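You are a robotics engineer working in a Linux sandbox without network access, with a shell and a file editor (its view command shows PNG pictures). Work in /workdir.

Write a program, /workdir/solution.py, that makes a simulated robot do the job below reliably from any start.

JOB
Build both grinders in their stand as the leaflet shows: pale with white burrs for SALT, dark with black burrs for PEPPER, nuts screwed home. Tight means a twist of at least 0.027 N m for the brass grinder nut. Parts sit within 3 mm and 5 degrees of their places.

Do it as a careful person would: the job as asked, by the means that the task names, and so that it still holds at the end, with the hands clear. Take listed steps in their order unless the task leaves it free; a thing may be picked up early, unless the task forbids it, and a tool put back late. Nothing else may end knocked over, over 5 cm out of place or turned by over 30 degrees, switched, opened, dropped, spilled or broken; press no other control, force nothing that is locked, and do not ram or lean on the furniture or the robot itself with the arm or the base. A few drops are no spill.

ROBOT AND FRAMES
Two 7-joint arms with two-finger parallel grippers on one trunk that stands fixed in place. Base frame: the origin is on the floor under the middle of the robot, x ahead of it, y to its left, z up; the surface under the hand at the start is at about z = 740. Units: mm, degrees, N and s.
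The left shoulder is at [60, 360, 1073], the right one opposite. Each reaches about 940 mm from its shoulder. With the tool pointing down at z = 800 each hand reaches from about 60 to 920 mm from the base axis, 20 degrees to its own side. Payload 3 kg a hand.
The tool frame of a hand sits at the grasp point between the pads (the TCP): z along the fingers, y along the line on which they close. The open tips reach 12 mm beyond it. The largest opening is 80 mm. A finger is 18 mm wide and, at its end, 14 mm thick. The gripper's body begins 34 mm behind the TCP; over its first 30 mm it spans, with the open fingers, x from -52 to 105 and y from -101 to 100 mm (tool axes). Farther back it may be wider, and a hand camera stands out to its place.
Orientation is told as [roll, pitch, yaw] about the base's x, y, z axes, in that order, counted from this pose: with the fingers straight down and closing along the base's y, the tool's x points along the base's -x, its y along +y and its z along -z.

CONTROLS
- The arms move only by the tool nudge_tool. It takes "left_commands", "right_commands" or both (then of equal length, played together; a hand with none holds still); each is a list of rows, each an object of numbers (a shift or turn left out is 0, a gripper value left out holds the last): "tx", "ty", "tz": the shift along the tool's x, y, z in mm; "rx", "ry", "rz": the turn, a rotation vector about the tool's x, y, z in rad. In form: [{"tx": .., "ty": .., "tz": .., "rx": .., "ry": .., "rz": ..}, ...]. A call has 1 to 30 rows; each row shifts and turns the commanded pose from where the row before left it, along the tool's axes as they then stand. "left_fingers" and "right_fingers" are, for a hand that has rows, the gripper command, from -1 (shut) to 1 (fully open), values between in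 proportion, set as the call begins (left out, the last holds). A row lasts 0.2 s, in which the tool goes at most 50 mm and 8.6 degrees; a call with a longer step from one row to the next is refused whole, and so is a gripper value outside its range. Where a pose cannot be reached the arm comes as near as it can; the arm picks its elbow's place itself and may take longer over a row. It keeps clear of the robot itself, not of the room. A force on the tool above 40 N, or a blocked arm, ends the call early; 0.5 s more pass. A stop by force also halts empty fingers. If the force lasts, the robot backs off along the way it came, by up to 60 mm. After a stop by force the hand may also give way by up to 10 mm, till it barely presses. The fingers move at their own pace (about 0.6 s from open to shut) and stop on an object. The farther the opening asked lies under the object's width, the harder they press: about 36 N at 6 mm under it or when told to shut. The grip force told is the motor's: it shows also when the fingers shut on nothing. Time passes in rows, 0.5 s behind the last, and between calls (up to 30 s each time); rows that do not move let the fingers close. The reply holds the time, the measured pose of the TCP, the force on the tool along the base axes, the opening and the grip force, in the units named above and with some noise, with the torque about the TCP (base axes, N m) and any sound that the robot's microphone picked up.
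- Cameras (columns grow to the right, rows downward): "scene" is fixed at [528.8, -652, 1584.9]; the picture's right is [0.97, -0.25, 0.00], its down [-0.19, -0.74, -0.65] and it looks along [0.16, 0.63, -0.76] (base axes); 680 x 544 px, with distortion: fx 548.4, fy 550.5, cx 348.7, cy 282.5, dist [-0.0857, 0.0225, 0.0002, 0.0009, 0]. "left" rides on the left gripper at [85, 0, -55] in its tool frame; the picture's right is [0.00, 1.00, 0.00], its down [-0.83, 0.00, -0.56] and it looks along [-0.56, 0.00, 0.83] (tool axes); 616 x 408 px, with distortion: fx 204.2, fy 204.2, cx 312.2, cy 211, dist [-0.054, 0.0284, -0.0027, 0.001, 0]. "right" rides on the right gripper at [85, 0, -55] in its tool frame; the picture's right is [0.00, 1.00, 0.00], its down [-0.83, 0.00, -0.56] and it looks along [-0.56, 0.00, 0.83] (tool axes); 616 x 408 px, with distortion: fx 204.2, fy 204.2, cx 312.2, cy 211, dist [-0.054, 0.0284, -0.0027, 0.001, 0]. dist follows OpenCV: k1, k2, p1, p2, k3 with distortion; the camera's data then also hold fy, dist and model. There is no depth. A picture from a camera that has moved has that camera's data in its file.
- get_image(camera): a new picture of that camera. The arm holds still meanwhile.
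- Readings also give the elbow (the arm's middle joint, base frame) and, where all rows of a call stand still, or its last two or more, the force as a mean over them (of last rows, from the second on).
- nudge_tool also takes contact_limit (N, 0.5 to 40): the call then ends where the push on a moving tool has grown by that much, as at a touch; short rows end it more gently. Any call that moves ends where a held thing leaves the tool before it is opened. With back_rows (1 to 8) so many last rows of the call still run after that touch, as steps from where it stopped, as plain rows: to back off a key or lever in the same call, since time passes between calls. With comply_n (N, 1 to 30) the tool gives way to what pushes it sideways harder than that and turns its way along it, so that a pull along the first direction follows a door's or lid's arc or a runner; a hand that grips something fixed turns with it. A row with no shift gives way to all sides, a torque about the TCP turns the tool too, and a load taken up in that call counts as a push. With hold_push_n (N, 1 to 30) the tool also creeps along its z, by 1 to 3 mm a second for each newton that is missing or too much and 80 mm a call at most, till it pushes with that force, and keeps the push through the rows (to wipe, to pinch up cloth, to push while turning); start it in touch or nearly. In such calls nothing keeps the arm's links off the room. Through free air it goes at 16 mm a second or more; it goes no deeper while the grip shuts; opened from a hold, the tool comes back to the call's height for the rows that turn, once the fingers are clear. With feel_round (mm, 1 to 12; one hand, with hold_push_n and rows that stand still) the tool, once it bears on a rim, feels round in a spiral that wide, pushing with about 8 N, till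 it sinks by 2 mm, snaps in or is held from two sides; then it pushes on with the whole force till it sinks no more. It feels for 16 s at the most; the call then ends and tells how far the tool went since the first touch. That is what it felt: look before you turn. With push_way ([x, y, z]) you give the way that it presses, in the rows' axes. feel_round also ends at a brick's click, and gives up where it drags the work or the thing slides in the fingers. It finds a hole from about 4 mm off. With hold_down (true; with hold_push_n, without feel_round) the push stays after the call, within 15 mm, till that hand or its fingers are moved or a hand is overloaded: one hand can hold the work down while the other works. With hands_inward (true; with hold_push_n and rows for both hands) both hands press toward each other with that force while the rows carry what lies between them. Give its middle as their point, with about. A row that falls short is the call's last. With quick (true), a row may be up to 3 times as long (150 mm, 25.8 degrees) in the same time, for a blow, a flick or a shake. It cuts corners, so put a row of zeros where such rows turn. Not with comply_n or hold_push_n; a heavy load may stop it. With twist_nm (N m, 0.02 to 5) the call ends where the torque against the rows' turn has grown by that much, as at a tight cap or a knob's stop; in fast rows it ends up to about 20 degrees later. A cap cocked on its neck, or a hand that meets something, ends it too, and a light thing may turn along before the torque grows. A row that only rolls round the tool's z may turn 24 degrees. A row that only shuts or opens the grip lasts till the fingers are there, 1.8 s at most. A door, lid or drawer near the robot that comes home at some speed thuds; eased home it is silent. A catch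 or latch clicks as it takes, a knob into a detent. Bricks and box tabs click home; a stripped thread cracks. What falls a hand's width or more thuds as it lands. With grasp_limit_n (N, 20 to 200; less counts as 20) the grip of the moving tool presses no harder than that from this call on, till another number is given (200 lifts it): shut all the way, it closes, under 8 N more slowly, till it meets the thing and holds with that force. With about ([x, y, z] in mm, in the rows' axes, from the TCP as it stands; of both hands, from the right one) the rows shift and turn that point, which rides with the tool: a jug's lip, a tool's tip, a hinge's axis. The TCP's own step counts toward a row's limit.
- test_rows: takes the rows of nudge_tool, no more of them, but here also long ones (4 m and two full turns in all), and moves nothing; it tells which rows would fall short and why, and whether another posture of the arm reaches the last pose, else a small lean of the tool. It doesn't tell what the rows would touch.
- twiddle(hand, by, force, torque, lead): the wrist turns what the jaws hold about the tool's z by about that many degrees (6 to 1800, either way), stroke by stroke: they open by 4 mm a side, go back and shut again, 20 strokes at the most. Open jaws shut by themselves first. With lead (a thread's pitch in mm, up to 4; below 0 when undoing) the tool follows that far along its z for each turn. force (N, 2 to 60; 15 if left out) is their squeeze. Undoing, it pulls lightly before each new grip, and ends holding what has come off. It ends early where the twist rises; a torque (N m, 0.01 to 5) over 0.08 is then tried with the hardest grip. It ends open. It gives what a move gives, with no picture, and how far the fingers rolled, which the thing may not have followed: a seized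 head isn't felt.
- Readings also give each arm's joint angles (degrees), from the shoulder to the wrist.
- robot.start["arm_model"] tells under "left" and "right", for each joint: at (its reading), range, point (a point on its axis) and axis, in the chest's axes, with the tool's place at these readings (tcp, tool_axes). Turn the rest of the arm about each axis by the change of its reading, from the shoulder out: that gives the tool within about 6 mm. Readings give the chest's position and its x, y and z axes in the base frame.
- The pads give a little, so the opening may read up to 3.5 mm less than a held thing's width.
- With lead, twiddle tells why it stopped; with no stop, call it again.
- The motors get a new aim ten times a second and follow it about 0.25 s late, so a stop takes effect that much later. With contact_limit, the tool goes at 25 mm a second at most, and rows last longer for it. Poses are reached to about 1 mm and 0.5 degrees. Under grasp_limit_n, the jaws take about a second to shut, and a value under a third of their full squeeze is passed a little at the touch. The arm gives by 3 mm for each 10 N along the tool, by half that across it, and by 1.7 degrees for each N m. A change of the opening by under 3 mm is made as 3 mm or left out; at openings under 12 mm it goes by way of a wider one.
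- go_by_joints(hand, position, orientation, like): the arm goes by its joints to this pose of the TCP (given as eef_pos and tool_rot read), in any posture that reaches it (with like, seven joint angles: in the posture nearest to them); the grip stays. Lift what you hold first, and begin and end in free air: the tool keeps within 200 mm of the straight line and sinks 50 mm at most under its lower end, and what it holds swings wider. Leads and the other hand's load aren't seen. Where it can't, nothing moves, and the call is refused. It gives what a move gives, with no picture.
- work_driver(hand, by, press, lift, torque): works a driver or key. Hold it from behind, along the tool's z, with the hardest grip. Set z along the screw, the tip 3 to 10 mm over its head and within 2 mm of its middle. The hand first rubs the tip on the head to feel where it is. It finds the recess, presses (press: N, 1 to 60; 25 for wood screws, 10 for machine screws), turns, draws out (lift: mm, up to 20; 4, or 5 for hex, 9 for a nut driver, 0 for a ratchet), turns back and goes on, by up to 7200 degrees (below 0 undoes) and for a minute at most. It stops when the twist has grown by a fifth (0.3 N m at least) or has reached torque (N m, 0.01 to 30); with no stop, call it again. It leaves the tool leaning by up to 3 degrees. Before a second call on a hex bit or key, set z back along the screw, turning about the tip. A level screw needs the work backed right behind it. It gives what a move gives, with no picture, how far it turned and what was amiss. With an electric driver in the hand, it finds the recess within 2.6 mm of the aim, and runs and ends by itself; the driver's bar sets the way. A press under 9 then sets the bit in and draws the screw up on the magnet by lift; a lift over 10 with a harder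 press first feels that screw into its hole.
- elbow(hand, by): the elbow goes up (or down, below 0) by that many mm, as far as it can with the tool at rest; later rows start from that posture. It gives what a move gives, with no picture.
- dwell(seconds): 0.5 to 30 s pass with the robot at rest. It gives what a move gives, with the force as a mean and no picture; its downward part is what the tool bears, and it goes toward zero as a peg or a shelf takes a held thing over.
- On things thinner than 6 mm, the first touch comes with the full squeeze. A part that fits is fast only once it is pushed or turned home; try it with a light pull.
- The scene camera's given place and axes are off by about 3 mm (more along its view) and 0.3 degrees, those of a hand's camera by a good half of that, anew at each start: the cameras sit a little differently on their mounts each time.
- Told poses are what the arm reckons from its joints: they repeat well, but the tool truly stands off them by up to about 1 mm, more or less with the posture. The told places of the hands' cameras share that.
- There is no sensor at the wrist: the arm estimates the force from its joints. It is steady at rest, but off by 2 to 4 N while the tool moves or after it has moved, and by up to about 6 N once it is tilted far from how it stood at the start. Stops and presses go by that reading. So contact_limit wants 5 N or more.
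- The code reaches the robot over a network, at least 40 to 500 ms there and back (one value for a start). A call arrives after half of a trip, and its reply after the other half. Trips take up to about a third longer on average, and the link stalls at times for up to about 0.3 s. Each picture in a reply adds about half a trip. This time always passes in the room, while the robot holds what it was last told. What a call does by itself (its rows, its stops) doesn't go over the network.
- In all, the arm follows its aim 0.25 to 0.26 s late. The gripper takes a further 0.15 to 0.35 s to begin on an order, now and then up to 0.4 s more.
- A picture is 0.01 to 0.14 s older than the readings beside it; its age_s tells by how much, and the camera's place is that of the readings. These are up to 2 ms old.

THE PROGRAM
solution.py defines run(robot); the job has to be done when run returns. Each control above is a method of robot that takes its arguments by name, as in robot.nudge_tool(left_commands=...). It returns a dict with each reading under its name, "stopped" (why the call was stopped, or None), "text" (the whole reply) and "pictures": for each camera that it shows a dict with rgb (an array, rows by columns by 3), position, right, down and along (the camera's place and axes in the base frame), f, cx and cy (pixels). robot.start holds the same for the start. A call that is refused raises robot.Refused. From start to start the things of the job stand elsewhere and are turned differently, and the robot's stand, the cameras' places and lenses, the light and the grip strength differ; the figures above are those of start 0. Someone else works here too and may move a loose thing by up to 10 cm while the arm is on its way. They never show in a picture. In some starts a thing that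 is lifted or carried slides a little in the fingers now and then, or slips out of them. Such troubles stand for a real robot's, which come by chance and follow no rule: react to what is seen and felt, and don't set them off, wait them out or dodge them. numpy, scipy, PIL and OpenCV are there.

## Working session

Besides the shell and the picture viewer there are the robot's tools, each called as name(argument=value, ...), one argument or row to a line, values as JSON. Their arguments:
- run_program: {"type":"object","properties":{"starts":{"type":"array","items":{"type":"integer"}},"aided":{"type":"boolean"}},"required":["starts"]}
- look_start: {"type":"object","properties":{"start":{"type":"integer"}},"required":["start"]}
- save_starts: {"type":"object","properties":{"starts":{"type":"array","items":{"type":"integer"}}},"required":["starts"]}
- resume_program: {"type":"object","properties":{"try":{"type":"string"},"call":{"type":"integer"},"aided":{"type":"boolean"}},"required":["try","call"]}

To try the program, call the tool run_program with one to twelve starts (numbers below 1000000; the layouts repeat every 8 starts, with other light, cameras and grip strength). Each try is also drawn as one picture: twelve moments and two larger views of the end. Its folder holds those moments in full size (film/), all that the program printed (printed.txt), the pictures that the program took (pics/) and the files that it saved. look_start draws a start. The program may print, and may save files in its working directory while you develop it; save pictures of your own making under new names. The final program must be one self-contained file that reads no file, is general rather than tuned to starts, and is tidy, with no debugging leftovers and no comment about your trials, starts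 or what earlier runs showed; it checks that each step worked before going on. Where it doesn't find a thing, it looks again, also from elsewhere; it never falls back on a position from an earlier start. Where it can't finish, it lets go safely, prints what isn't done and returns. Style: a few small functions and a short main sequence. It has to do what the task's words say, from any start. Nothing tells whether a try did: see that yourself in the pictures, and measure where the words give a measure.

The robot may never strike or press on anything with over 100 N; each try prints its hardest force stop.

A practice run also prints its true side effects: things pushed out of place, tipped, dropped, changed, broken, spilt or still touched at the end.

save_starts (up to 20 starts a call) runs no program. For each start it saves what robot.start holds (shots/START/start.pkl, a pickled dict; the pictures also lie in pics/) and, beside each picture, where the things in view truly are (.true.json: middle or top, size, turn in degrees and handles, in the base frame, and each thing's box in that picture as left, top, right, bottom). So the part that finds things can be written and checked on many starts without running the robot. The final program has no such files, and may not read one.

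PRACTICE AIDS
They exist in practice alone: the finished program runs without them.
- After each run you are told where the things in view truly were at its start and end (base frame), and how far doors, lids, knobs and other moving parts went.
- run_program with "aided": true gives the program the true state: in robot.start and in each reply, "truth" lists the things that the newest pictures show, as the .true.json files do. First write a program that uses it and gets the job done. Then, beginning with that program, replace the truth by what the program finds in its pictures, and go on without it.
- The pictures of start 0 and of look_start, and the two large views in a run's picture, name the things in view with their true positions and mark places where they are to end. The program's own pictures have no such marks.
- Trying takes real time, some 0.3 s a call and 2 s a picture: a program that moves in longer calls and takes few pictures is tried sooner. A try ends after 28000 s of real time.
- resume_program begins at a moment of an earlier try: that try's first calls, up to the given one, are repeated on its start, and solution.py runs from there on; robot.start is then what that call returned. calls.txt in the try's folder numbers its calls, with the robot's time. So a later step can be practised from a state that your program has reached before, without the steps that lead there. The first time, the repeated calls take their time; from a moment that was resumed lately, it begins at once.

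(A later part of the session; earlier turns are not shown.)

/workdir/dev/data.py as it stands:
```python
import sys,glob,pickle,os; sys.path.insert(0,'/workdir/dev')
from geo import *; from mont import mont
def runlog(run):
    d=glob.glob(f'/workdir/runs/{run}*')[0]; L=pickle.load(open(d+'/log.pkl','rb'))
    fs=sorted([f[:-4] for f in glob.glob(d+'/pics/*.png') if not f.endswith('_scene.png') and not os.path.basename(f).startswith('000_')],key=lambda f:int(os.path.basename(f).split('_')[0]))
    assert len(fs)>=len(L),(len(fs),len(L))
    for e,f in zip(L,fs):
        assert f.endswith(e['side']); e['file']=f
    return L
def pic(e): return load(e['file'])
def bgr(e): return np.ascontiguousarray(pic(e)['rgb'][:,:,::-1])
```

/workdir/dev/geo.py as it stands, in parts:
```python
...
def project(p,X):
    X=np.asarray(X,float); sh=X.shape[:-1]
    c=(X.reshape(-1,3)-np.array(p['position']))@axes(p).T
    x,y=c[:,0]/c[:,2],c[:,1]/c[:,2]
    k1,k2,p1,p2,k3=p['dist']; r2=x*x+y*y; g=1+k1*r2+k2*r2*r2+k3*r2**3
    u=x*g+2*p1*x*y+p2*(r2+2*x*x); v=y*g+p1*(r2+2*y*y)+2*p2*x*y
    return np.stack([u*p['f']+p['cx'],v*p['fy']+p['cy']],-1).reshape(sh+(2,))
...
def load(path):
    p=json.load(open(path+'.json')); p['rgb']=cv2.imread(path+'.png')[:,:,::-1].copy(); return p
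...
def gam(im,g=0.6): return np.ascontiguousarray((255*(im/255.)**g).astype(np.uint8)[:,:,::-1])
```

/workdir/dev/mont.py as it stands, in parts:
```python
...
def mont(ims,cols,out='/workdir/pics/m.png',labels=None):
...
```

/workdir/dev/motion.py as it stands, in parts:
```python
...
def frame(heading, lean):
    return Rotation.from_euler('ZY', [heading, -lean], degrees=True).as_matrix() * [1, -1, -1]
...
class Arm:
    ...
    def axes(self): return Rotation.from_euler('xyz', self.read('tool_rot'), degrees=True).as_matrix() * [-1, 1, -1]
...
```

View /tmp/a.png

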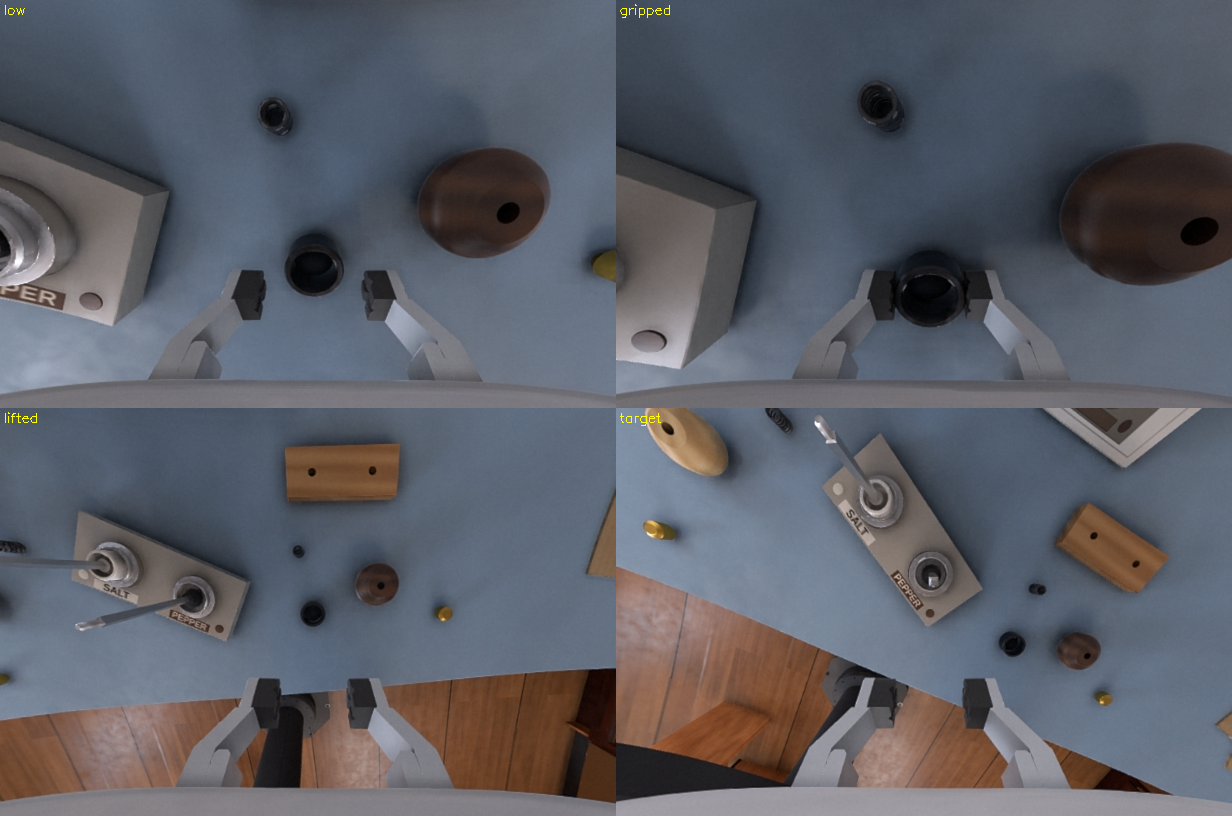

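```bash
cd /workdir && cat > /tmp/v.py <<'E'
import sys; sys.path.insert(0,'/workdir/dev')
from data import *
import warnings; warnings.simplefilter('ignore')
def plan(S,z,res=1):
    xs=np.arange(1020,560,-res); ys=np.arange(520,-520,-res)
    X=np.stack(np.broadcast_arrays(xs[:,None],ys[None,:],float(z)),-1)
    L=[]
    for e in S:
        p=pic(e); uv=project(p,X).astype(np.float32)
        d=X-np.array(p['position']); c=d@axes(p).T
        im=p['rgb'].astype(np.float32)
        t=np.median(im[20:260].reshape(-1,3)[(im[20:260,:,2]>1.15*im[20:260,:,0]).ravel()],0)
        o=cv2.remap(im/t,uv[...,0],uv[...,1],cv2.INTER_LINEAR)
        u,v=uv[...,0],uv[...,1]
        ok=(c[...,2]>.5*np.linalg.norm(d,axis=-1))&(u>2)&(u<613)&(v>2)&(v<355)&~((v>258)&(abs(u-312)>65)&(abs(u-312)<135+(v-258)*.9))
        ok&=np.hypot(d[...,0],d[...,1])<1.0*abs(d[...,2])
        o[~ok]=np.nan; L.append(o)
    return np.nanmedian(L,0)
ims=[]
for r in ['019_start3','019_start4','019_start6']:
    S=[e for e in runlog(r) if e['tag']=='survey']
    o=plan(S,758); ims.append(np.clip(np.nan_to_num(o)*[85,105,130]*1.2,0,255).astype(np.uint8)[:,:,::-1])
cv2.imwrite('/tmp/a.png',np.vstack(ims))
E
time python3 /tmp/v.py
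```

```text
real	0m4.081s
user	0m5.347s
sys	0m0.538s
```

View /tmp/a.png

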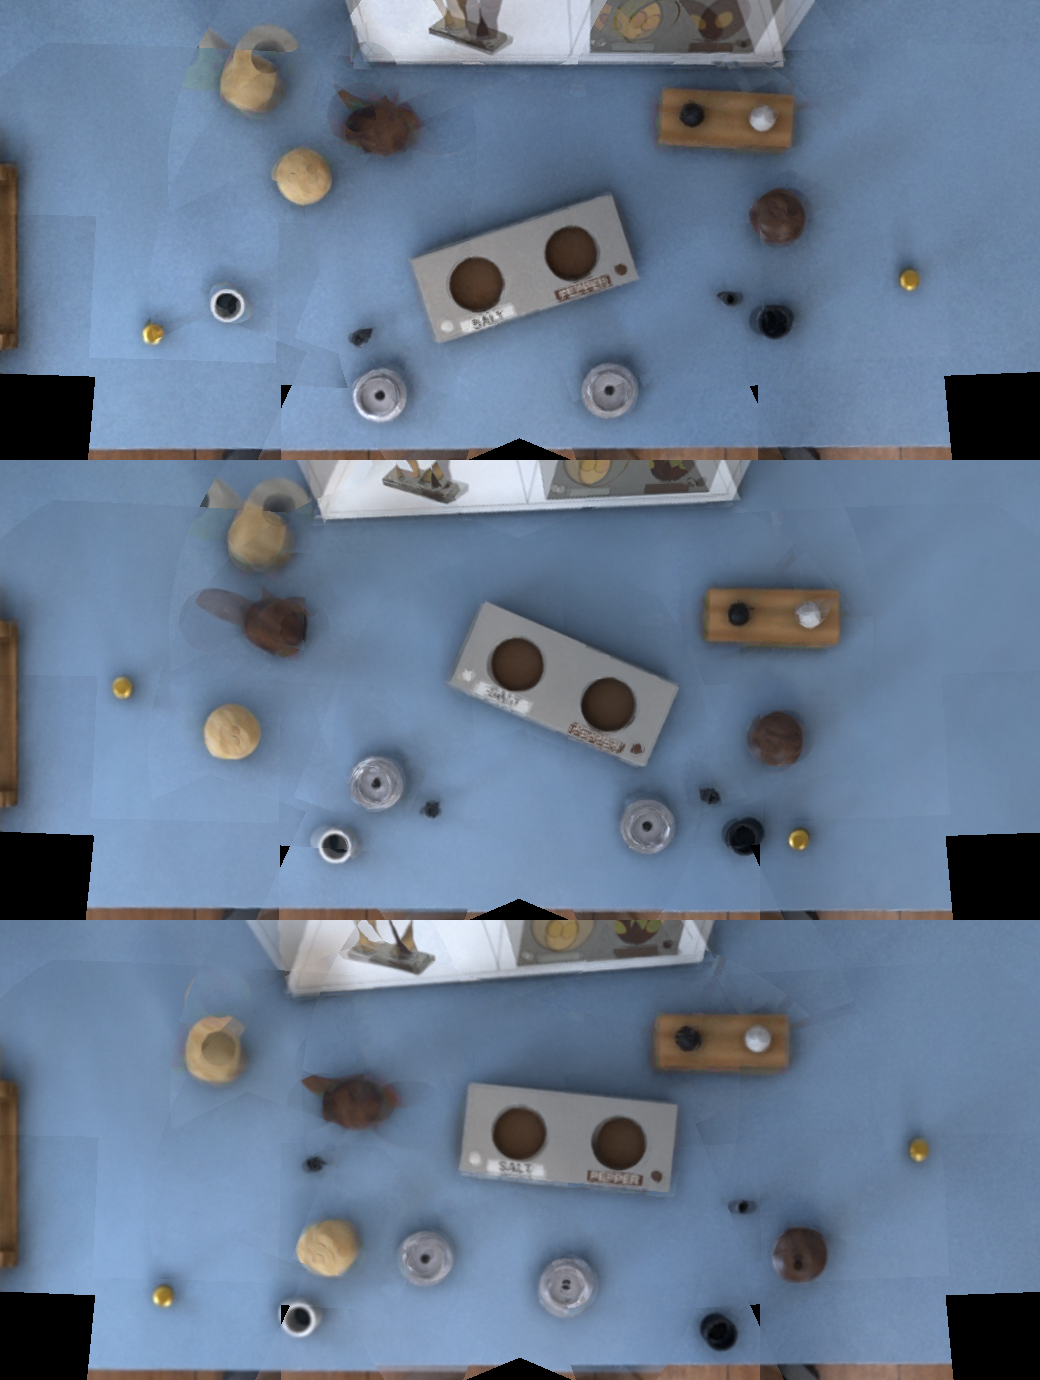

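```bash
cd /workdir && cat > dev/see.py <<'E'
import itertools
import cv2
import numpy as np
from scipy.spatial.transform import Rotation

PROFILE = {
    'foot': [(27, 0), (27, 16), (21, 16), (21, 22), (17.5, 22), (17.5, 16), (4.5, 16), (4.5, 0)],
    'shaft': [(4, 0), (4, 11), (12, 11), (7, 26), (3.4, 26), (3.4, 130), (2.5, 130), (2.5, 143), (0, 143)],
    'ring': [(17, 0), (17, 18), (13, 18), (13, 0)],
    'spring': [(7, 0), (7, 22), (5, 22), (5, 0)],
    'body': [(27, 0), (27, 20), (21.5, 52), (25, 80), (25, 90), (13, 90), (13, 0)],
    'crown': [(10, 0), (10, 7), (22, 8), (26, 17), (26, 26), (21, 34), (14, 39), (5, 39), (5, 0)],
    'nut': [(5, 0), (5, 4), (10, 4), (10, 14), (6.5, 17), (0, 17)],
}


class View:
    def __init__(self, picture, tcp, axes, opening, offset):
        self.picture, self.tcp, self.axes, self.opening = picture, tcp, axes, opening
        self.eye = np.array(picture['position']) + axes @ offset
        self.frame = np.array([picture['right'], picture['down'], picture['along']])
        self.image = cv2.GaussianBlur(picture['rgb'].astype(np.float32), (0, 0), 0.6)
        self.image /= self.image.mean()

    def project(self, points):
        p, (k1, k2, p1, p2, k3) = self.picture, self.picture['dist']
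        c = (points - self.eye) @ self.frame.T
        x, y = np.moveaxis(c[..., :2] / np.maximum(c[..., 2:], 1), -1, 0)
        r2 = x * x + y * y
        bend = 1 + r2 * (k1 + r2 * (k2 + r2 * k3)) + 2 * (p1 * y + p2 * x)
        return np.stack([(x * bend + p2 * r2) * p['f'] + p['cx'], (y * bend + p1 * r2) * p['fy'] + p['cy']], -1)

    def shows(self, points):
        pixels = self.project(points)
        seen = ((pixels > 4) & (pixels < np.array(self.image.shape[1::-1]) - 5)).all(-1)
        eye, ray = (self.eye - self.tcp) @ self.axes, (points - self.eye) @ self.axes
        for x in (24, 10, 0, -10):
            part = (x - eye[0]) / np.minimum(ray[..., 0], -1e-3)
            y, z = abs(eye[1] + part * ray[..., 1]) - self.opening / 2, eye[2] + part * ray[..., 2]
            finger = (x < 24) & (z < 14) & (y > -1.5) & (y < 17 + np.maximum(-z, 0))
            seen &= ~((part < 1) & (finger | (z < -31)))
        return seen

    def colour(self, pixels):
        return cv2.remap(self.image, pixels.astype(np.float32), None, cv2.INTER_LINEAR)


def outline(profile, eye):
    shape = np.array([(0, 0)] + list(profile), float)
    angle = np.linspace(0, 2 * np.pi, 72, endpoint=False)
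    out = np.c_[np.cos(angle), np.sin(angle), 0 * angle]
    points = shape[:, :1, None] * out + shape[:, 1:, None] * [0, 0, 1]
    face = np.diff(points, axis=0)
    round_ = np.cross([0, 0, 1], out)
    normal = np.cross(round_, face)
    normal /= np.linalg.norm(normal, axis=-1, keepdims=True)
    front = ((eye - points[:-1]) * normal).sum(-1) > 0
    sharp = (normal[1:] * normal[:-1]).sum(-1) < 0.5
    i, j = np.nonzero((front[1:] != front[:-1]) | (front[1:] & sharp))
    keep = np.random.default_rng(0).random(len(i)) < shape[i + 1, 0] / shape[:, 0].max() + 0.2
    edges = [np.c_[points[i + 1, j], round_[j]][keep]]
    for i, j in zip(*np.nonzero(front[1:] != np.roll(front[1:], 1, 1))):
        length = np.linalg.norm(face[i + 1, j])
        along = np.arange(0.7, length, 1.5)[:, None] / length
        edges.append(np.c_[points[i + 1, j] + along * face[i + 1, j], 0 * along + face[i + 1, j] / length])
    edges = np.vstack(edges)
    solid = cv2.fillPoly(np.zeros((400, 80), np.uint8), [np.int32(2 * shape[1:] + 0.5)], 1)
    solid = cv2.erode(solid, np.ones((3, 3)), borderValue=0)
    ray = eye - edges[:, :3]
    path = edges[:, :3] + np.arange(1, 90, 1.0)[:, None, None] * ray / np.linalg.norm(ray, axis=1)[:, None]
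    cells = np.float32(2 * np.dstack([np.hypot(path[..., 0], path[..., 1]), path[..., 2]]))
    return edges[~cv2.remap(solid, cells, None, cv2.INTER_NEAREST).any(0)]
E
cat > /tmp/v.py <<'E'
import sys; sys.path.insert(0,'/workdir/dev')
from data import *
from see import *
NAMES={'foot':['grinder foot']*2,'shaft':['white burr shaft','black burr shaft'],'ring':['white burr ring','black burr ring'],'spring':['grinder spring']*2,'body':['pale grinder body','dark grinder body'],'crown':['pale grinder crown','dark grinder crown'],'nut':['brass grinder nut']*2}
L=runlog('019_start5'); ims=[]
for e in L:
    if e['tag']!='gripped': continue
    v=View(pic(e),e['pose'][:3],e['axes'],e['width'],np.zeros(3))
    t=min([t for t in e['truth'] if t['name']==NAMES[e['kind']][e['i']]],key=lambda t:np.linalg.norm(t['centre'][:2]-e['pose'][:2]))
    b=np.r_[t['centre'][:2],t['foot_top_z'][0]]
    E=outline(PROFILE[e['kind']],v.eye-b); P=E[:,:3]+b; P=P[v.shows(P)]
    uv=v.project(P); c=np.array([312,260]); s=2
    im=cv2.resize(gam(pic(e)['rgb'],.7)[c[1]-110:c[1]+110,c[0]-90:c[0]+90],None,fx=s,fy=s,interpolation=cv2.INTER_CUBIC)
    for q in (uv-c+[90,110]+.5)*s-.5: cv2.circle(im,tuple(np.int32(q.round())),0,(0,255,0),-1)
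    ims.append(im)
mont(ims,5,'/tmp/a.png')
E
time python3 /tmp/v.py
```

```text
real	0m1.069s
user	0m1.022s
sys	0m0.094s
```

View /tmp/a.png

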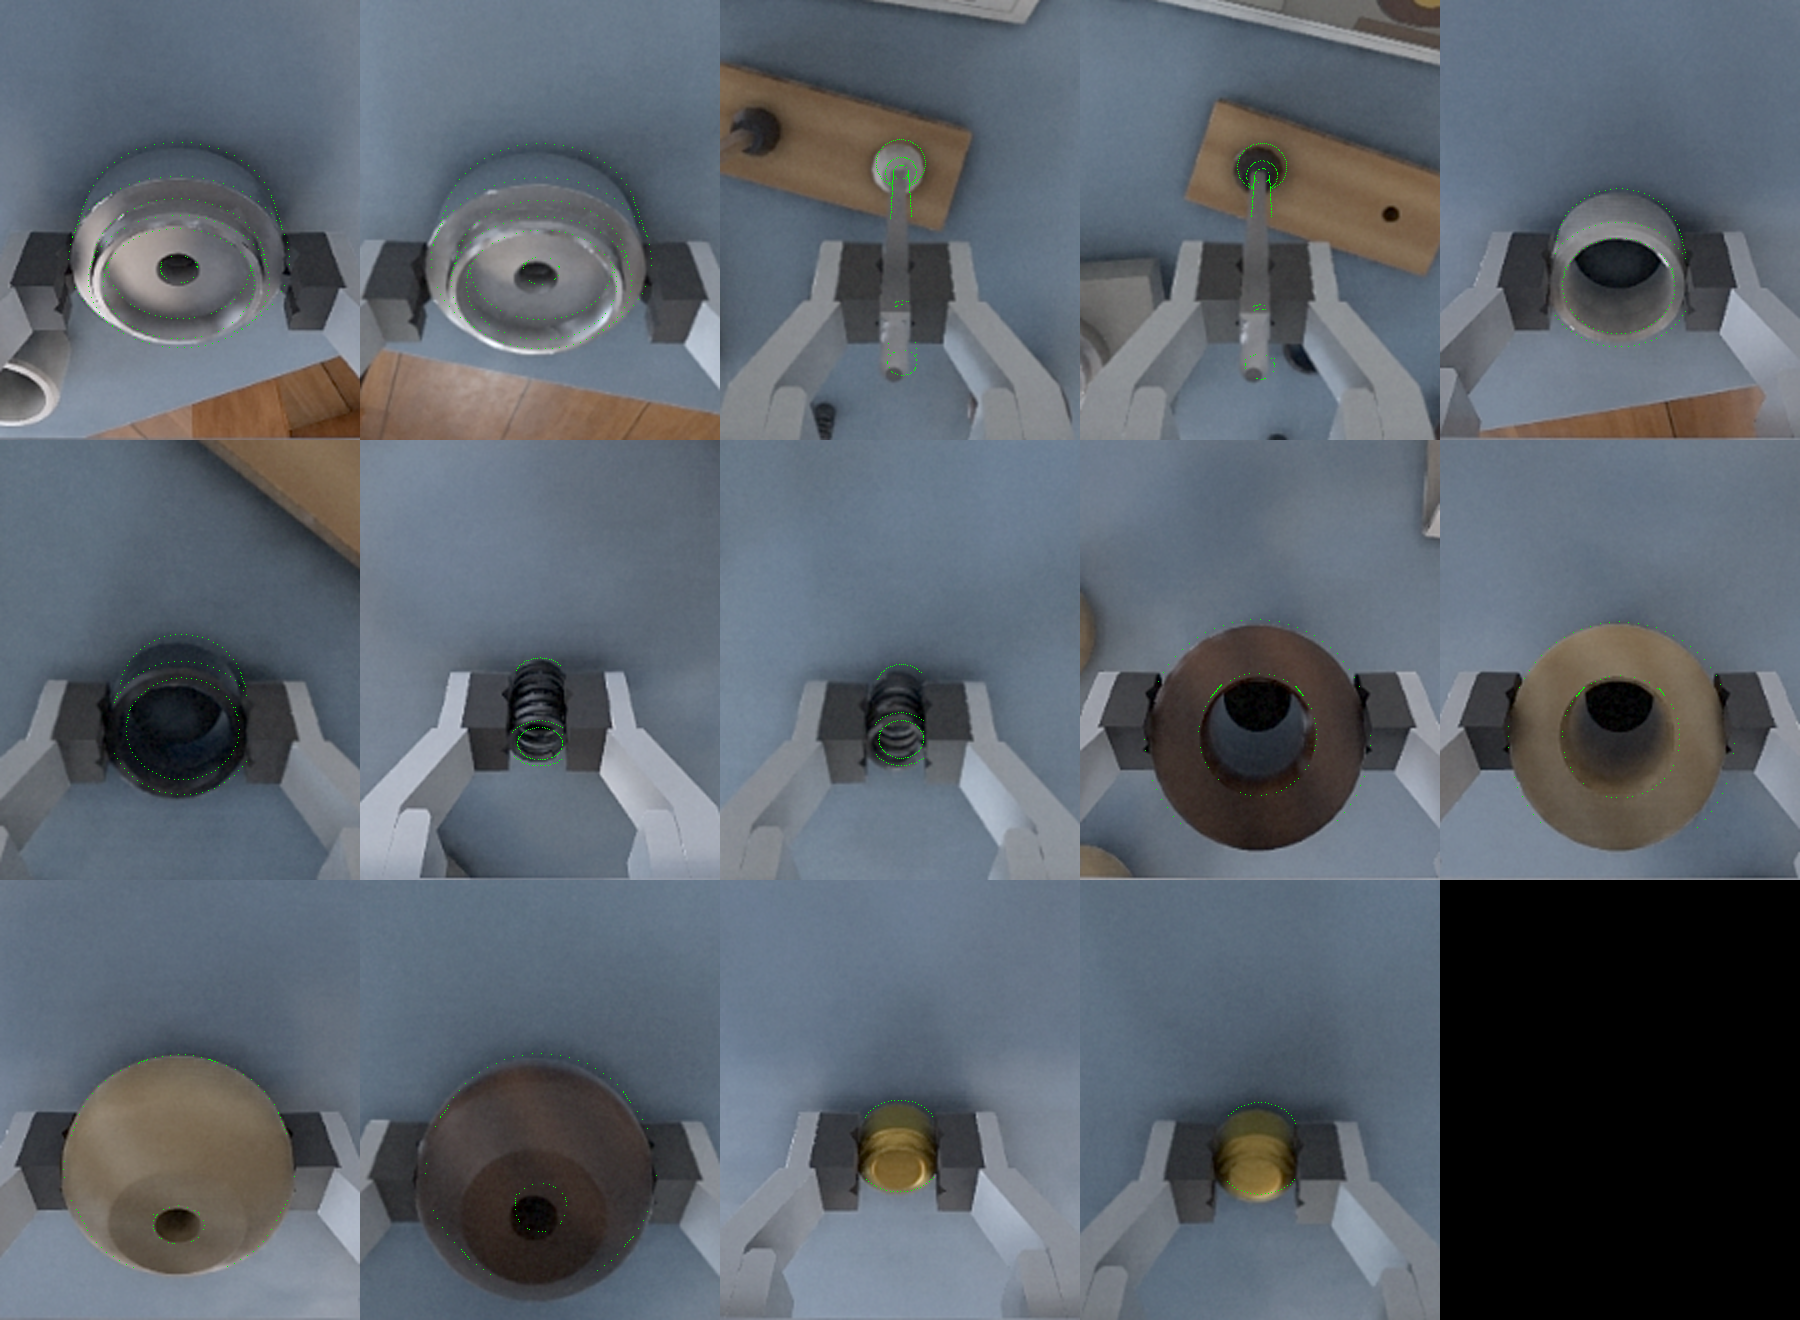

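save_starts(
  starts=[16,17,18,19,20,21,22,23,24,25,26,27,28,29,30,31,32,33,34,35],
)

```text
shots/16: start.pkl, pics/000_scene.true.json, pics/000_right.true.json, pics/000_left.true.json
shots/17: start.pkl, pics/000_scene.true.json, pics/000_right.true.json, pics/000_left.true.json
shots/18: start.pkl, pics/000_scene.true.json, pics/000_right.true.json, pics/000_left.true.json
shots/19: start.pkl, pics/000_scene.true.json, pics/000_right.true.json, pics/000_left.true.json
shots/20: start.pkl, pics/000_scene.true.json, pics/000_right.true.json, pics/000_left.true.json
shots/21: start.pkl, pics/000_scene.true.json, pics/000_right.true.json, pics/000_left.true.json
shots/22: start.pkl, pics/000_scene.true.json, pics/000_right.true.json, pics/000_left.true.json
shots/23: start.pkl, pics/000_scene.true.json, pics/000_right.true.json, pics/000_left.true.json
shots/24: start.pkl, pics/000_scene.true.json, pics/000_right.true.json, pics/000_left.true.json
shots/25: start.pkl, pics/000_scene.true.json, pics/000_right.true.json, pics/000_left.true.json
shots/26: start.pkl, pics/000_scene.true.json, pics/000_right.true.json, pics/000_left.true.json
shots/27: start.pkl, pics/000_scene.true.json, pics/000_right.true.json, pics/000_left.true.json
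shots/28: start.pkl, pics/000_scene.true.json, pics/000_right.true.json, pics/000_left.true.json
shots/29: start.pkl, pics/000_scene.true.json, pics/000_right.true.json, pics/000_left.true.json
shots/30: start.pkl, pics/000_scene.true.json, pics/000_right.true.json, pics/000_left.true.json
shots/31: start.pkl, pics/000_scene.true.json, pics/000_right.true.json, pics/000_left.true.json
shots/32: start.pkl, pics/000_scene.true.json, pics/000_right.true.json, pics/000_left.true.json
shots/33: start.pkl, pics/000_scene.true.json, pics/000_right.true.json, pics/000_left.true.json
shots/34: start.pkl, pics/000_scene.true.json, pics/000_right.true.json, pics/000_left.true.json
shots/35: start.pkl, pics/000_scene.true.json, pics/000_right.true.json, pics/000_left.true.json
```

```bash
cd /workdir && cat > /tmp/v.py <<'E'
import sys; sys.path.insert(0,'/workdir/dev')
from data import *
from see import *
def startview(n,side,off=np.zeros(3)):
    s=pickle.load(open(f'/workdir/shots/{n}/start.pkl','rb'))
    R=Rotation.from_euler('xyz',s[side+'_tool_rot'],degrees=True).as_matrix()*[-1,1,-1]
    return View(s['pictures'][side],np.array(s[side+'_eef_pos']),R,s[side+'_grip_width'],off)
if __name__=='__main__':
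    ims=[]
    ys=np.arange(30,75,.2); zs=np.arange(18,-30,-.2)
    for n in range(0,36,3):
      for side in ('left','right'):
        v=startview(n,side)
        row=[]
        for g in (-1,1):
            X=np.stack(np.broadcast_arrays(9.,(g*ys[::g])[None,:],zs[:,None]),-1)@v.axes.T+v.tcp
            uv=v.project(X).astype(np.float32)
            row.append(gam(cv2.remap(v.picture['rgb'],uv,None,cv2.INTER_CUBIC),.7))
        im=np.hstack(row)
        for y in (40,50,60): 
            for x in (len(ys)+(y-30)*5,len(ys)-1-(y-30)*5): im[::4,x]=(0,255,0)
        for z in (10,0,-10): im[(18-z)*5,::4]=(0,255,0)
        ims.append(im)
        print(n,side,((v.eye-v.tcp)@v.axes).round(2),v.opening,round(v.picture['f'],1))
    mont(ims,4,'/tmp/a.png')
E
cp /tmp/v.py dev/sv.py; python3 /tmp/v.py
```

```text
0 left [ 84.6   0.7 -55.6] 80.1 204.2
0 right [ 84.7   0.3 -54.9] 80.1 204.2
3 left [ 84.3    0.35 -55.5 ] 80.1 204.2
3 right [ 84.6    0.15 -54.8 ] 80.1 204.2
6 left [ 84.6   0.4 -55.7] 80.0 204.2
6 right [ 8.46e+01  5.00e-02 -5.48e+01] 80.0 204.2
9 left [ 84.2    0.55 -55.5 ] 79.9 204.2
9 right [ 84.7    0.15 -55.1 ] 79.9 204.2
12 left [ 84.3   0.5 -55.4] 79.9 204.2
12 right [ 8.490e+01 -5.000e-02 -5.515e+01] 79.9 204.2
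15 left [ 84.4   0.6 -55.7] 80.0 204.2
15 right [ 84.8   0.2 -55.1] 80.0 204.2
18 left [ 84.5    0.4  -55.15] 80.0 204.2
18 right [ 84.8   0.4 -55. ] 80.0 204.2
21 left [ 84.4    0.45 -55.6 ] 80.0 204.2
21 right [ 8.490e+01  5.000e-02 -5.525e+01] 80.0 204.2
24 left [ 84.4   0.7 -55.3] 80.0 204.2
24 right [ 84.8   0.2 -54.9] 80.0 204.2
27 left [ 84.7   0.6 -55.6] 80.0 204.2
27 right [ 84.6   0.2 -55. ] 80.0 204.2
30 left [ 84.4    0.25 -55.6 ] 80.0 204.2
30 right [ 85.   -0.1 -54.8] 80.0 204.2
33 left [ 84.5   0.6 -55.4] 80.0 204.2
33 right [ 84.7   0.2 -54.9] 80.0 204.2
```

View /tmp/a.png

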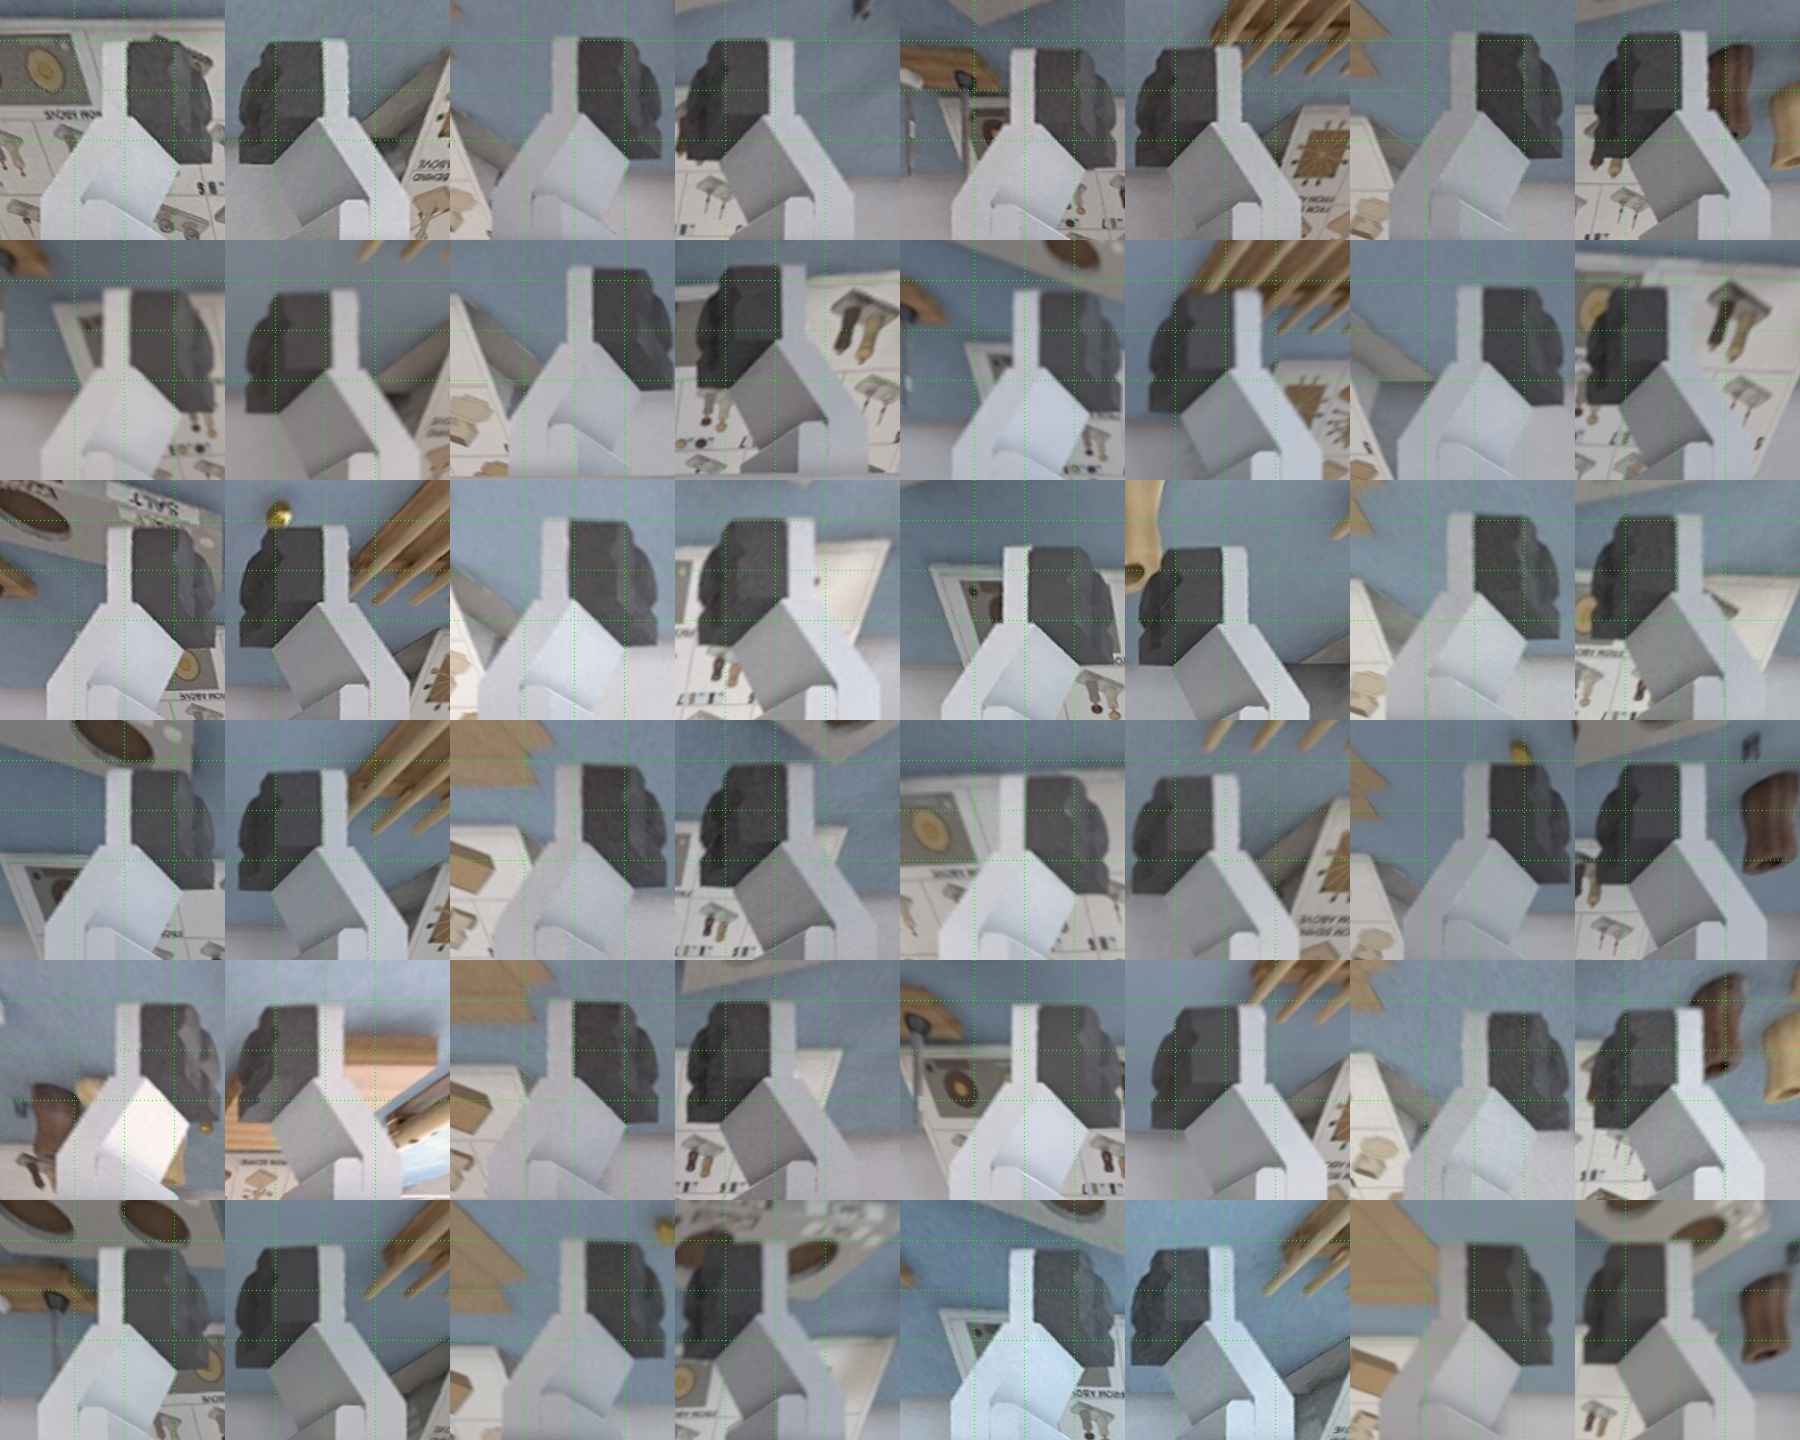

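```bash
cd /workdir && cat >> dev/see.py <<'E'


def segments(*corners):
    edges = []
    for a, b in itertools.pairwise(np.array(corners, float)):
        length = np.linalg.norm(b - a)
        along = np.arange(0.5, length, max(1, length / 40))[:, None] / length
        edges.append(np.c_[a + along * (b - a), 0 * along + (b - a) / length])
    return np.vstack(edges)


def contrast(view, edges, base, moves, soft=0.25):
    edges = edges[view.shows(edges[:, :3] + base)]
    if len(edges) < 10:
        return np.zeros((len(moves), 0))
    run = view.project(edges[:, :3] + base + edges[:, 3:]) - view.project(edges[:, :3] + base)
    across = 0.8 * run[:, ::-1] * [1, -1] / np.linalg.norm(run, axis=1)[:, None]
    turned = edges[:, :3] @ Rotation.from_rotvec(-moves[:, 3:], degrees=True).as_matrix()
    pixels = view.project(turned + base + moves[:, None, :3])
    step = np.linalg.norm(view.colour(pixels + across) - view.colour(pixels - across), axis=-1)
    return step / (step + soft)


def search(score, ways, steps):
    ways = np.array(ways, float)
    grid = np.array(list(itertools.product(np.linspace(-1, 1, 2 * steps + 1), repeat=len(ways)))) @ ways
    near = np.array(list(itertools.product((0, -1, 1), repeat=len(ways)))) @ ways / steps
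    best = grid[score(grid).argmax()]
    for size in 0.7 ** np.arange(2, 10):
        values = score(best + size * near)
        best = best + size * near[values.argmax()]
    return best, values.max()
E
sed -i 's/(y > -1.5) & (y < 17/(y > 0.3) \& (y < 17/' dev/see.py
cat > /tmp/c.py <<'E'
import sys; sys.path.insert(0,'/workdir/dev')
from sv import *
def pads(w,P):
    yo,zt,zb,xf,xb=P
    return np.vstack([segments(*[(x,g*(w/2+y),z) for x,y,z in ((xf,2,zt),(xf,yo,zt),(xf,yo,zb),(xb,yo,zb),(xb,0,zb))]) for g in (1,-1)])
def calib(views,P):
    def score(m):
        return np.hstack([contrast(v,(pads(v.opening,P).reshape(-1,3)@v.axes.T).reshape(-1,6),v.tcp,np.c_[m[:,:3]@v.axes.T,m[:,3:]],.6) for v in views]).mean(1)
    b,s=search(score,np.eye(6)[:3]*6,8); return -b[:3],s
if __name__=='__main__':
    V=[startview(n,side) for n in range(36) for side in ('left','right')]
    for v in V: v.shows=lambda p:np.ones(len(p),bool); v.opening=80
    P=[9.5,9.5,-5.5,9,-9]
    R=[calib([v],P) for v in V]; O=np.array([r[0] for r in R]); print(O.mean(0),O.std(0),np.mean([r[1] for r in R]), np.min([r[1] for r in R]))
    np.set_printoptions(precision=2,suppress=True,linewidth=200); print(O[::2].mean(0),O[1::2].mean(0)); print(np.corrcoef(O.T))
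    # refine the pad's shape with offsets held
    from scipy.optimize import minimize
    for it in range(3):
        def f(P): return -np.mean([contrast(v,(pads(80,P).reshape(-1,3)@v.axes.T).reshape(-1,6),v.tcp-v.axes@o,np.zeros((1,6)),.6).mean() for v,o in zip(V,O-O.mean(0))])
        P=minimize(f,P,method='Nelder-Mead',options=dict(maxfev=150,initial_simplex=np.vstack([P,P+.5*np.eye(5)]))).x
        R=[calib([v],P) for v in V]; O=np.array([r[0] for r in R]); print(P,O.mean(0),O.std(0),np.mean([r[1] for r in R]), np.min([r[1] for r in R]))
    print(O[:14])
E
cp /tmp/c.py dev/cal.py; time python3 /tmp/c.py
```

```text
[ 0.91094964 -0.28081607 -0.50895468] [1.51891565 1.19258211 1.68889851] 0.5826009 0.5319365
[ 1.3  -0.45 -0.12] [ 0.52 -0.11 -0.9 ]
[[ 1.    0.25 -0.44]
 [ 0.25  1.   -0.08]
 [-0.44 -0.08  1.  ]]
[  9.44   9.23  -4.88   8.6  -10.51] [ 0.   -0.29 -0.02] [1.51 1.19 1.7 ] 0.6070964 0.55202615
[  9.5    9.3   -4.79   8.52 -10.66] [ 0.   -0.29 -0.01] [1.5  1.19 1.7 ] 0.6073582 0.551966
[  9.5    9.29  -4.79   8.52 -10.67] [ 0.01 -0.29 -0.01] [1.5 1.2 1.7] 0.6074106 0.55198455
[[-0.61 -0.01 -0.51]
 [ 0.21  0.25 -1.66]
 [-1.73 -0.93  2.42]
 [ 1.11 -0.63  0.69]
 [-0.32 -0.07  2.37]
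 [-0.79  2.25 -2.63]
 [ 1.7  -0.08 -0.83]
 [-1.96 -0.79 -0.93]
 [-0.23 -0.86 -1.6 ]
 [-1.42  0.6   2.66]
 [ 1.2  -0.   -1.5 ]
 [ 0.8   0.99  1.27]
 [-1.52 -1.27  2.37]
 [ 0.68 -2.4  -4.51]]
real	0m25.815s
user	0m24.321s
sys	0m2.383s
```

```bash
cd /workdir && cat > /tmp/c.py <<'E'
import sys; sys.path.insert(0,'/workdir/dev')
from sv import *
np.set_printoptions(precision=2,suppress=True,linewidth=200)
L=runlog('019_start5')
for e in L[:48]:
    p=json.load(open(e['file']+'.json')); F=np.array([p['right'],p['down'],p['along']])@e['axes']
    a=np.radians(34); F0=np.array([[0,1,0],[-np.cos(a),0,-np.sin(a)],[-np.sin(a),0,np.cos(a)]])
    print(e['tag'].ljust(8),e['side'].ljust(6),(np.array(p['position'])-e['pose'][:3])@e['axes'],Rotation.from_matrix(F.T@F0).as_rotvec(degrees=True),p['age_s'])
print(p)
E
python3 /tmp/c.py
```

```text
survey   left   [ 84.3    0.76 -55.54] [ 0.09 -0.18 -0.02] 0.032
survey   left   [ 84.28   0.74 -55.18] [-0.07 -0.07 -0.17] 0.027
survey   left   [ 84.55   0.48 -55.71] [ 0.07 -0.21 -0.02] 0.036
survey   left   [ 84.38   0.52 -55.58] [ 0.11 -0.29 -0.02] 0.042
survey   right  [ 84.33  -0.17 -54.54] [ 0.11 -0.11 -0.04] 0.039
survey   right  [ 85.07   0.19 -54.48] [-0.08 -0.05 -0.12] 0.033
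survey   right  [ 85.09  -0.01 -55.26] [ 0.04 -0.2  -0.03] 0.026
survey   right  [ 84.91  -0.15 -54.6 ] [ 0.04 -0.43 -0.04] 0.045
hover    left   [ 84.14   0.14 -54.9 ] [ 0.17 -0.27  0.05] 0.029
low      left   [ 84.06   0.4  -54.61] [ 0.05 -0.25 -0.01] 0.022
gripped  left   [ 84.55   0.76 -55.52] [ 0.05 -0.25  0.04] 0.023
lifted   left   [ 84.56   0.27 -56.02] [ 0.11 -0.19 -0.06] 0.039
target   left   [ 84.34   0.97 -54.61] [ 0.03 -0.28  0.02] 0.024
entry    left   [ 84.43   0.38 -55.32] [ 0.03 -0.25 -0.04] 0.03
stuck    left   [ 84.13   0.37 -55.61] [ 0.02 -0.21 -0.07] 0.017
seated   left   [ 84.26   0.66 -55.93] [ 0.07 -0.18 -0.02] 0.032
check    left   [ 84.35   0.56 -55.43] [ 0.03 -0.18 -0.02] 0.029
hover    right  [ 84.73   0.12 -54.72] [ 0.13 -0.13  0.06] 0.027
low      right  [ 83.94  -0.05 -55.16] [ 0.09 -0.13 -0.06] 0.02
gripped  right  [ 85.09   0.15 -55.02] [ 0.08 -0.18 -0.03] 0.028
lifted   right  [ 84.78   0.06 -54.98] [ 0.06 -0.14 -0.03] 0.034
target   right  [ 84.47  -0.49 -54.17] [ 0.16 -0.29 -0.1 ] 0.019
entry    right  [ 85.11   0.35 -55.16] [ 0.08 -0.18 -0.01] 0.018
stuck    right  [ 84.56  -0.09 -55.13] [ 0.03 -0.2  -0.02] 0.045
seated   right  [ 85.03  -0.03 -54.74] [ 0.08 -0.26 -0.05] 0.039
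check    right  [ 84.99   0.26 -54.77] [ 0.06 -0.17 -0.05] 0.045
hover    right  [ 84.97   0.14 -54.94] [ 0.04 -0.15  0.03] 0.03
low      right  [ 84.92   0.12 -55.08] [ 0.06 -0.13  0.02] 0.041
gripped  right  [ 84.96  -0.07 -54.83] [ 0.03 -0.22 -0.04] 0.044
lifted   right  [ 84.99  -0.2  -55.69] [ 0.02 -0.15 -0.04] 0.014
target   right  [ 85.36  -0.52 -55.31] [ 0.12 -0.16 -0.02] 0.029
entry    right  [ 84.61  -0.14 -54.36] [ 0.06 -0.31  0.05] 0.037
seated   right  [ 84.92   0.14 -54.84] [ 0.06 -0.21  0.01] 0.022
check    right  [ 84.7    0.15 -55.19] [-0.   -0.09 -0.03] 0.045
hover    right  [ 84.72   0.42 -54.71] [-0.06 -0.11 -0.03] 0.028
low      right  [ 84.76   0.55 -53.82] [ 0.01 -0.26 -0.01] 0.034
gripped  right  [ 84.67   0.22 -54.88] [-0.   -0.21  0.03] 0.043
lifted   right  [ 85.11   0.06 -55.96] [ 0.03 -0.03 -0.03] 0.016
target   right  [ 84.94   0.27 -54.75] [ 0.06 -0.14 -0.  ] 0.034
entry    right  [ 83.7    0.68 -54.87] [ 0.02 -0.21  0.03] 0.028
seated   right  [ 85.02   0.21 -54.69] [ 0.01 -0.21  0.01] 0.016
check    right  [ 84.85   0.18 -55.21] [ 0.01 -0.11  0.01] 0.026
hover    left   [ 84.76   0.42 -55.66] [ 0.1  -0.15 -0.03] 0.014
low      left   [ 84.39  -0.1  -55.47] [ 0.08 -0.26 -0.02] 0.017
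gripped  left   [ 84.4    0.56 -55.29] [ 0.09 -0.23 -0.  ] 0.044
lifted   left   [ 84.24   0.8  -55.88] [ 0.06 -0.11  0.05] 0.026
target   left   [ 84.2    0.58 -55.  ] [ 0.03 -0.2  -0.07] 0.03
entry    left   [ 84.37   0.69 -56.24] [ 0.08 -0.19  0.05] 0.041
{'position': [777.1, 12.1, 1007.4], 'right': [-0.4366, -0.8996, 0.0017], 'down': [-0.8713, 0.4233, 0.2486], 'along': [-0.2244, 0.107, -0.9686], 'f': 204.2, 'cx': 312.2, 'cy': 211.0, 'fy': 204.2, 'dist': [-0.054, 0.0284, -0.0027, 0.001, 0], 'model': 'radial', 'age_s': 0.041}
```

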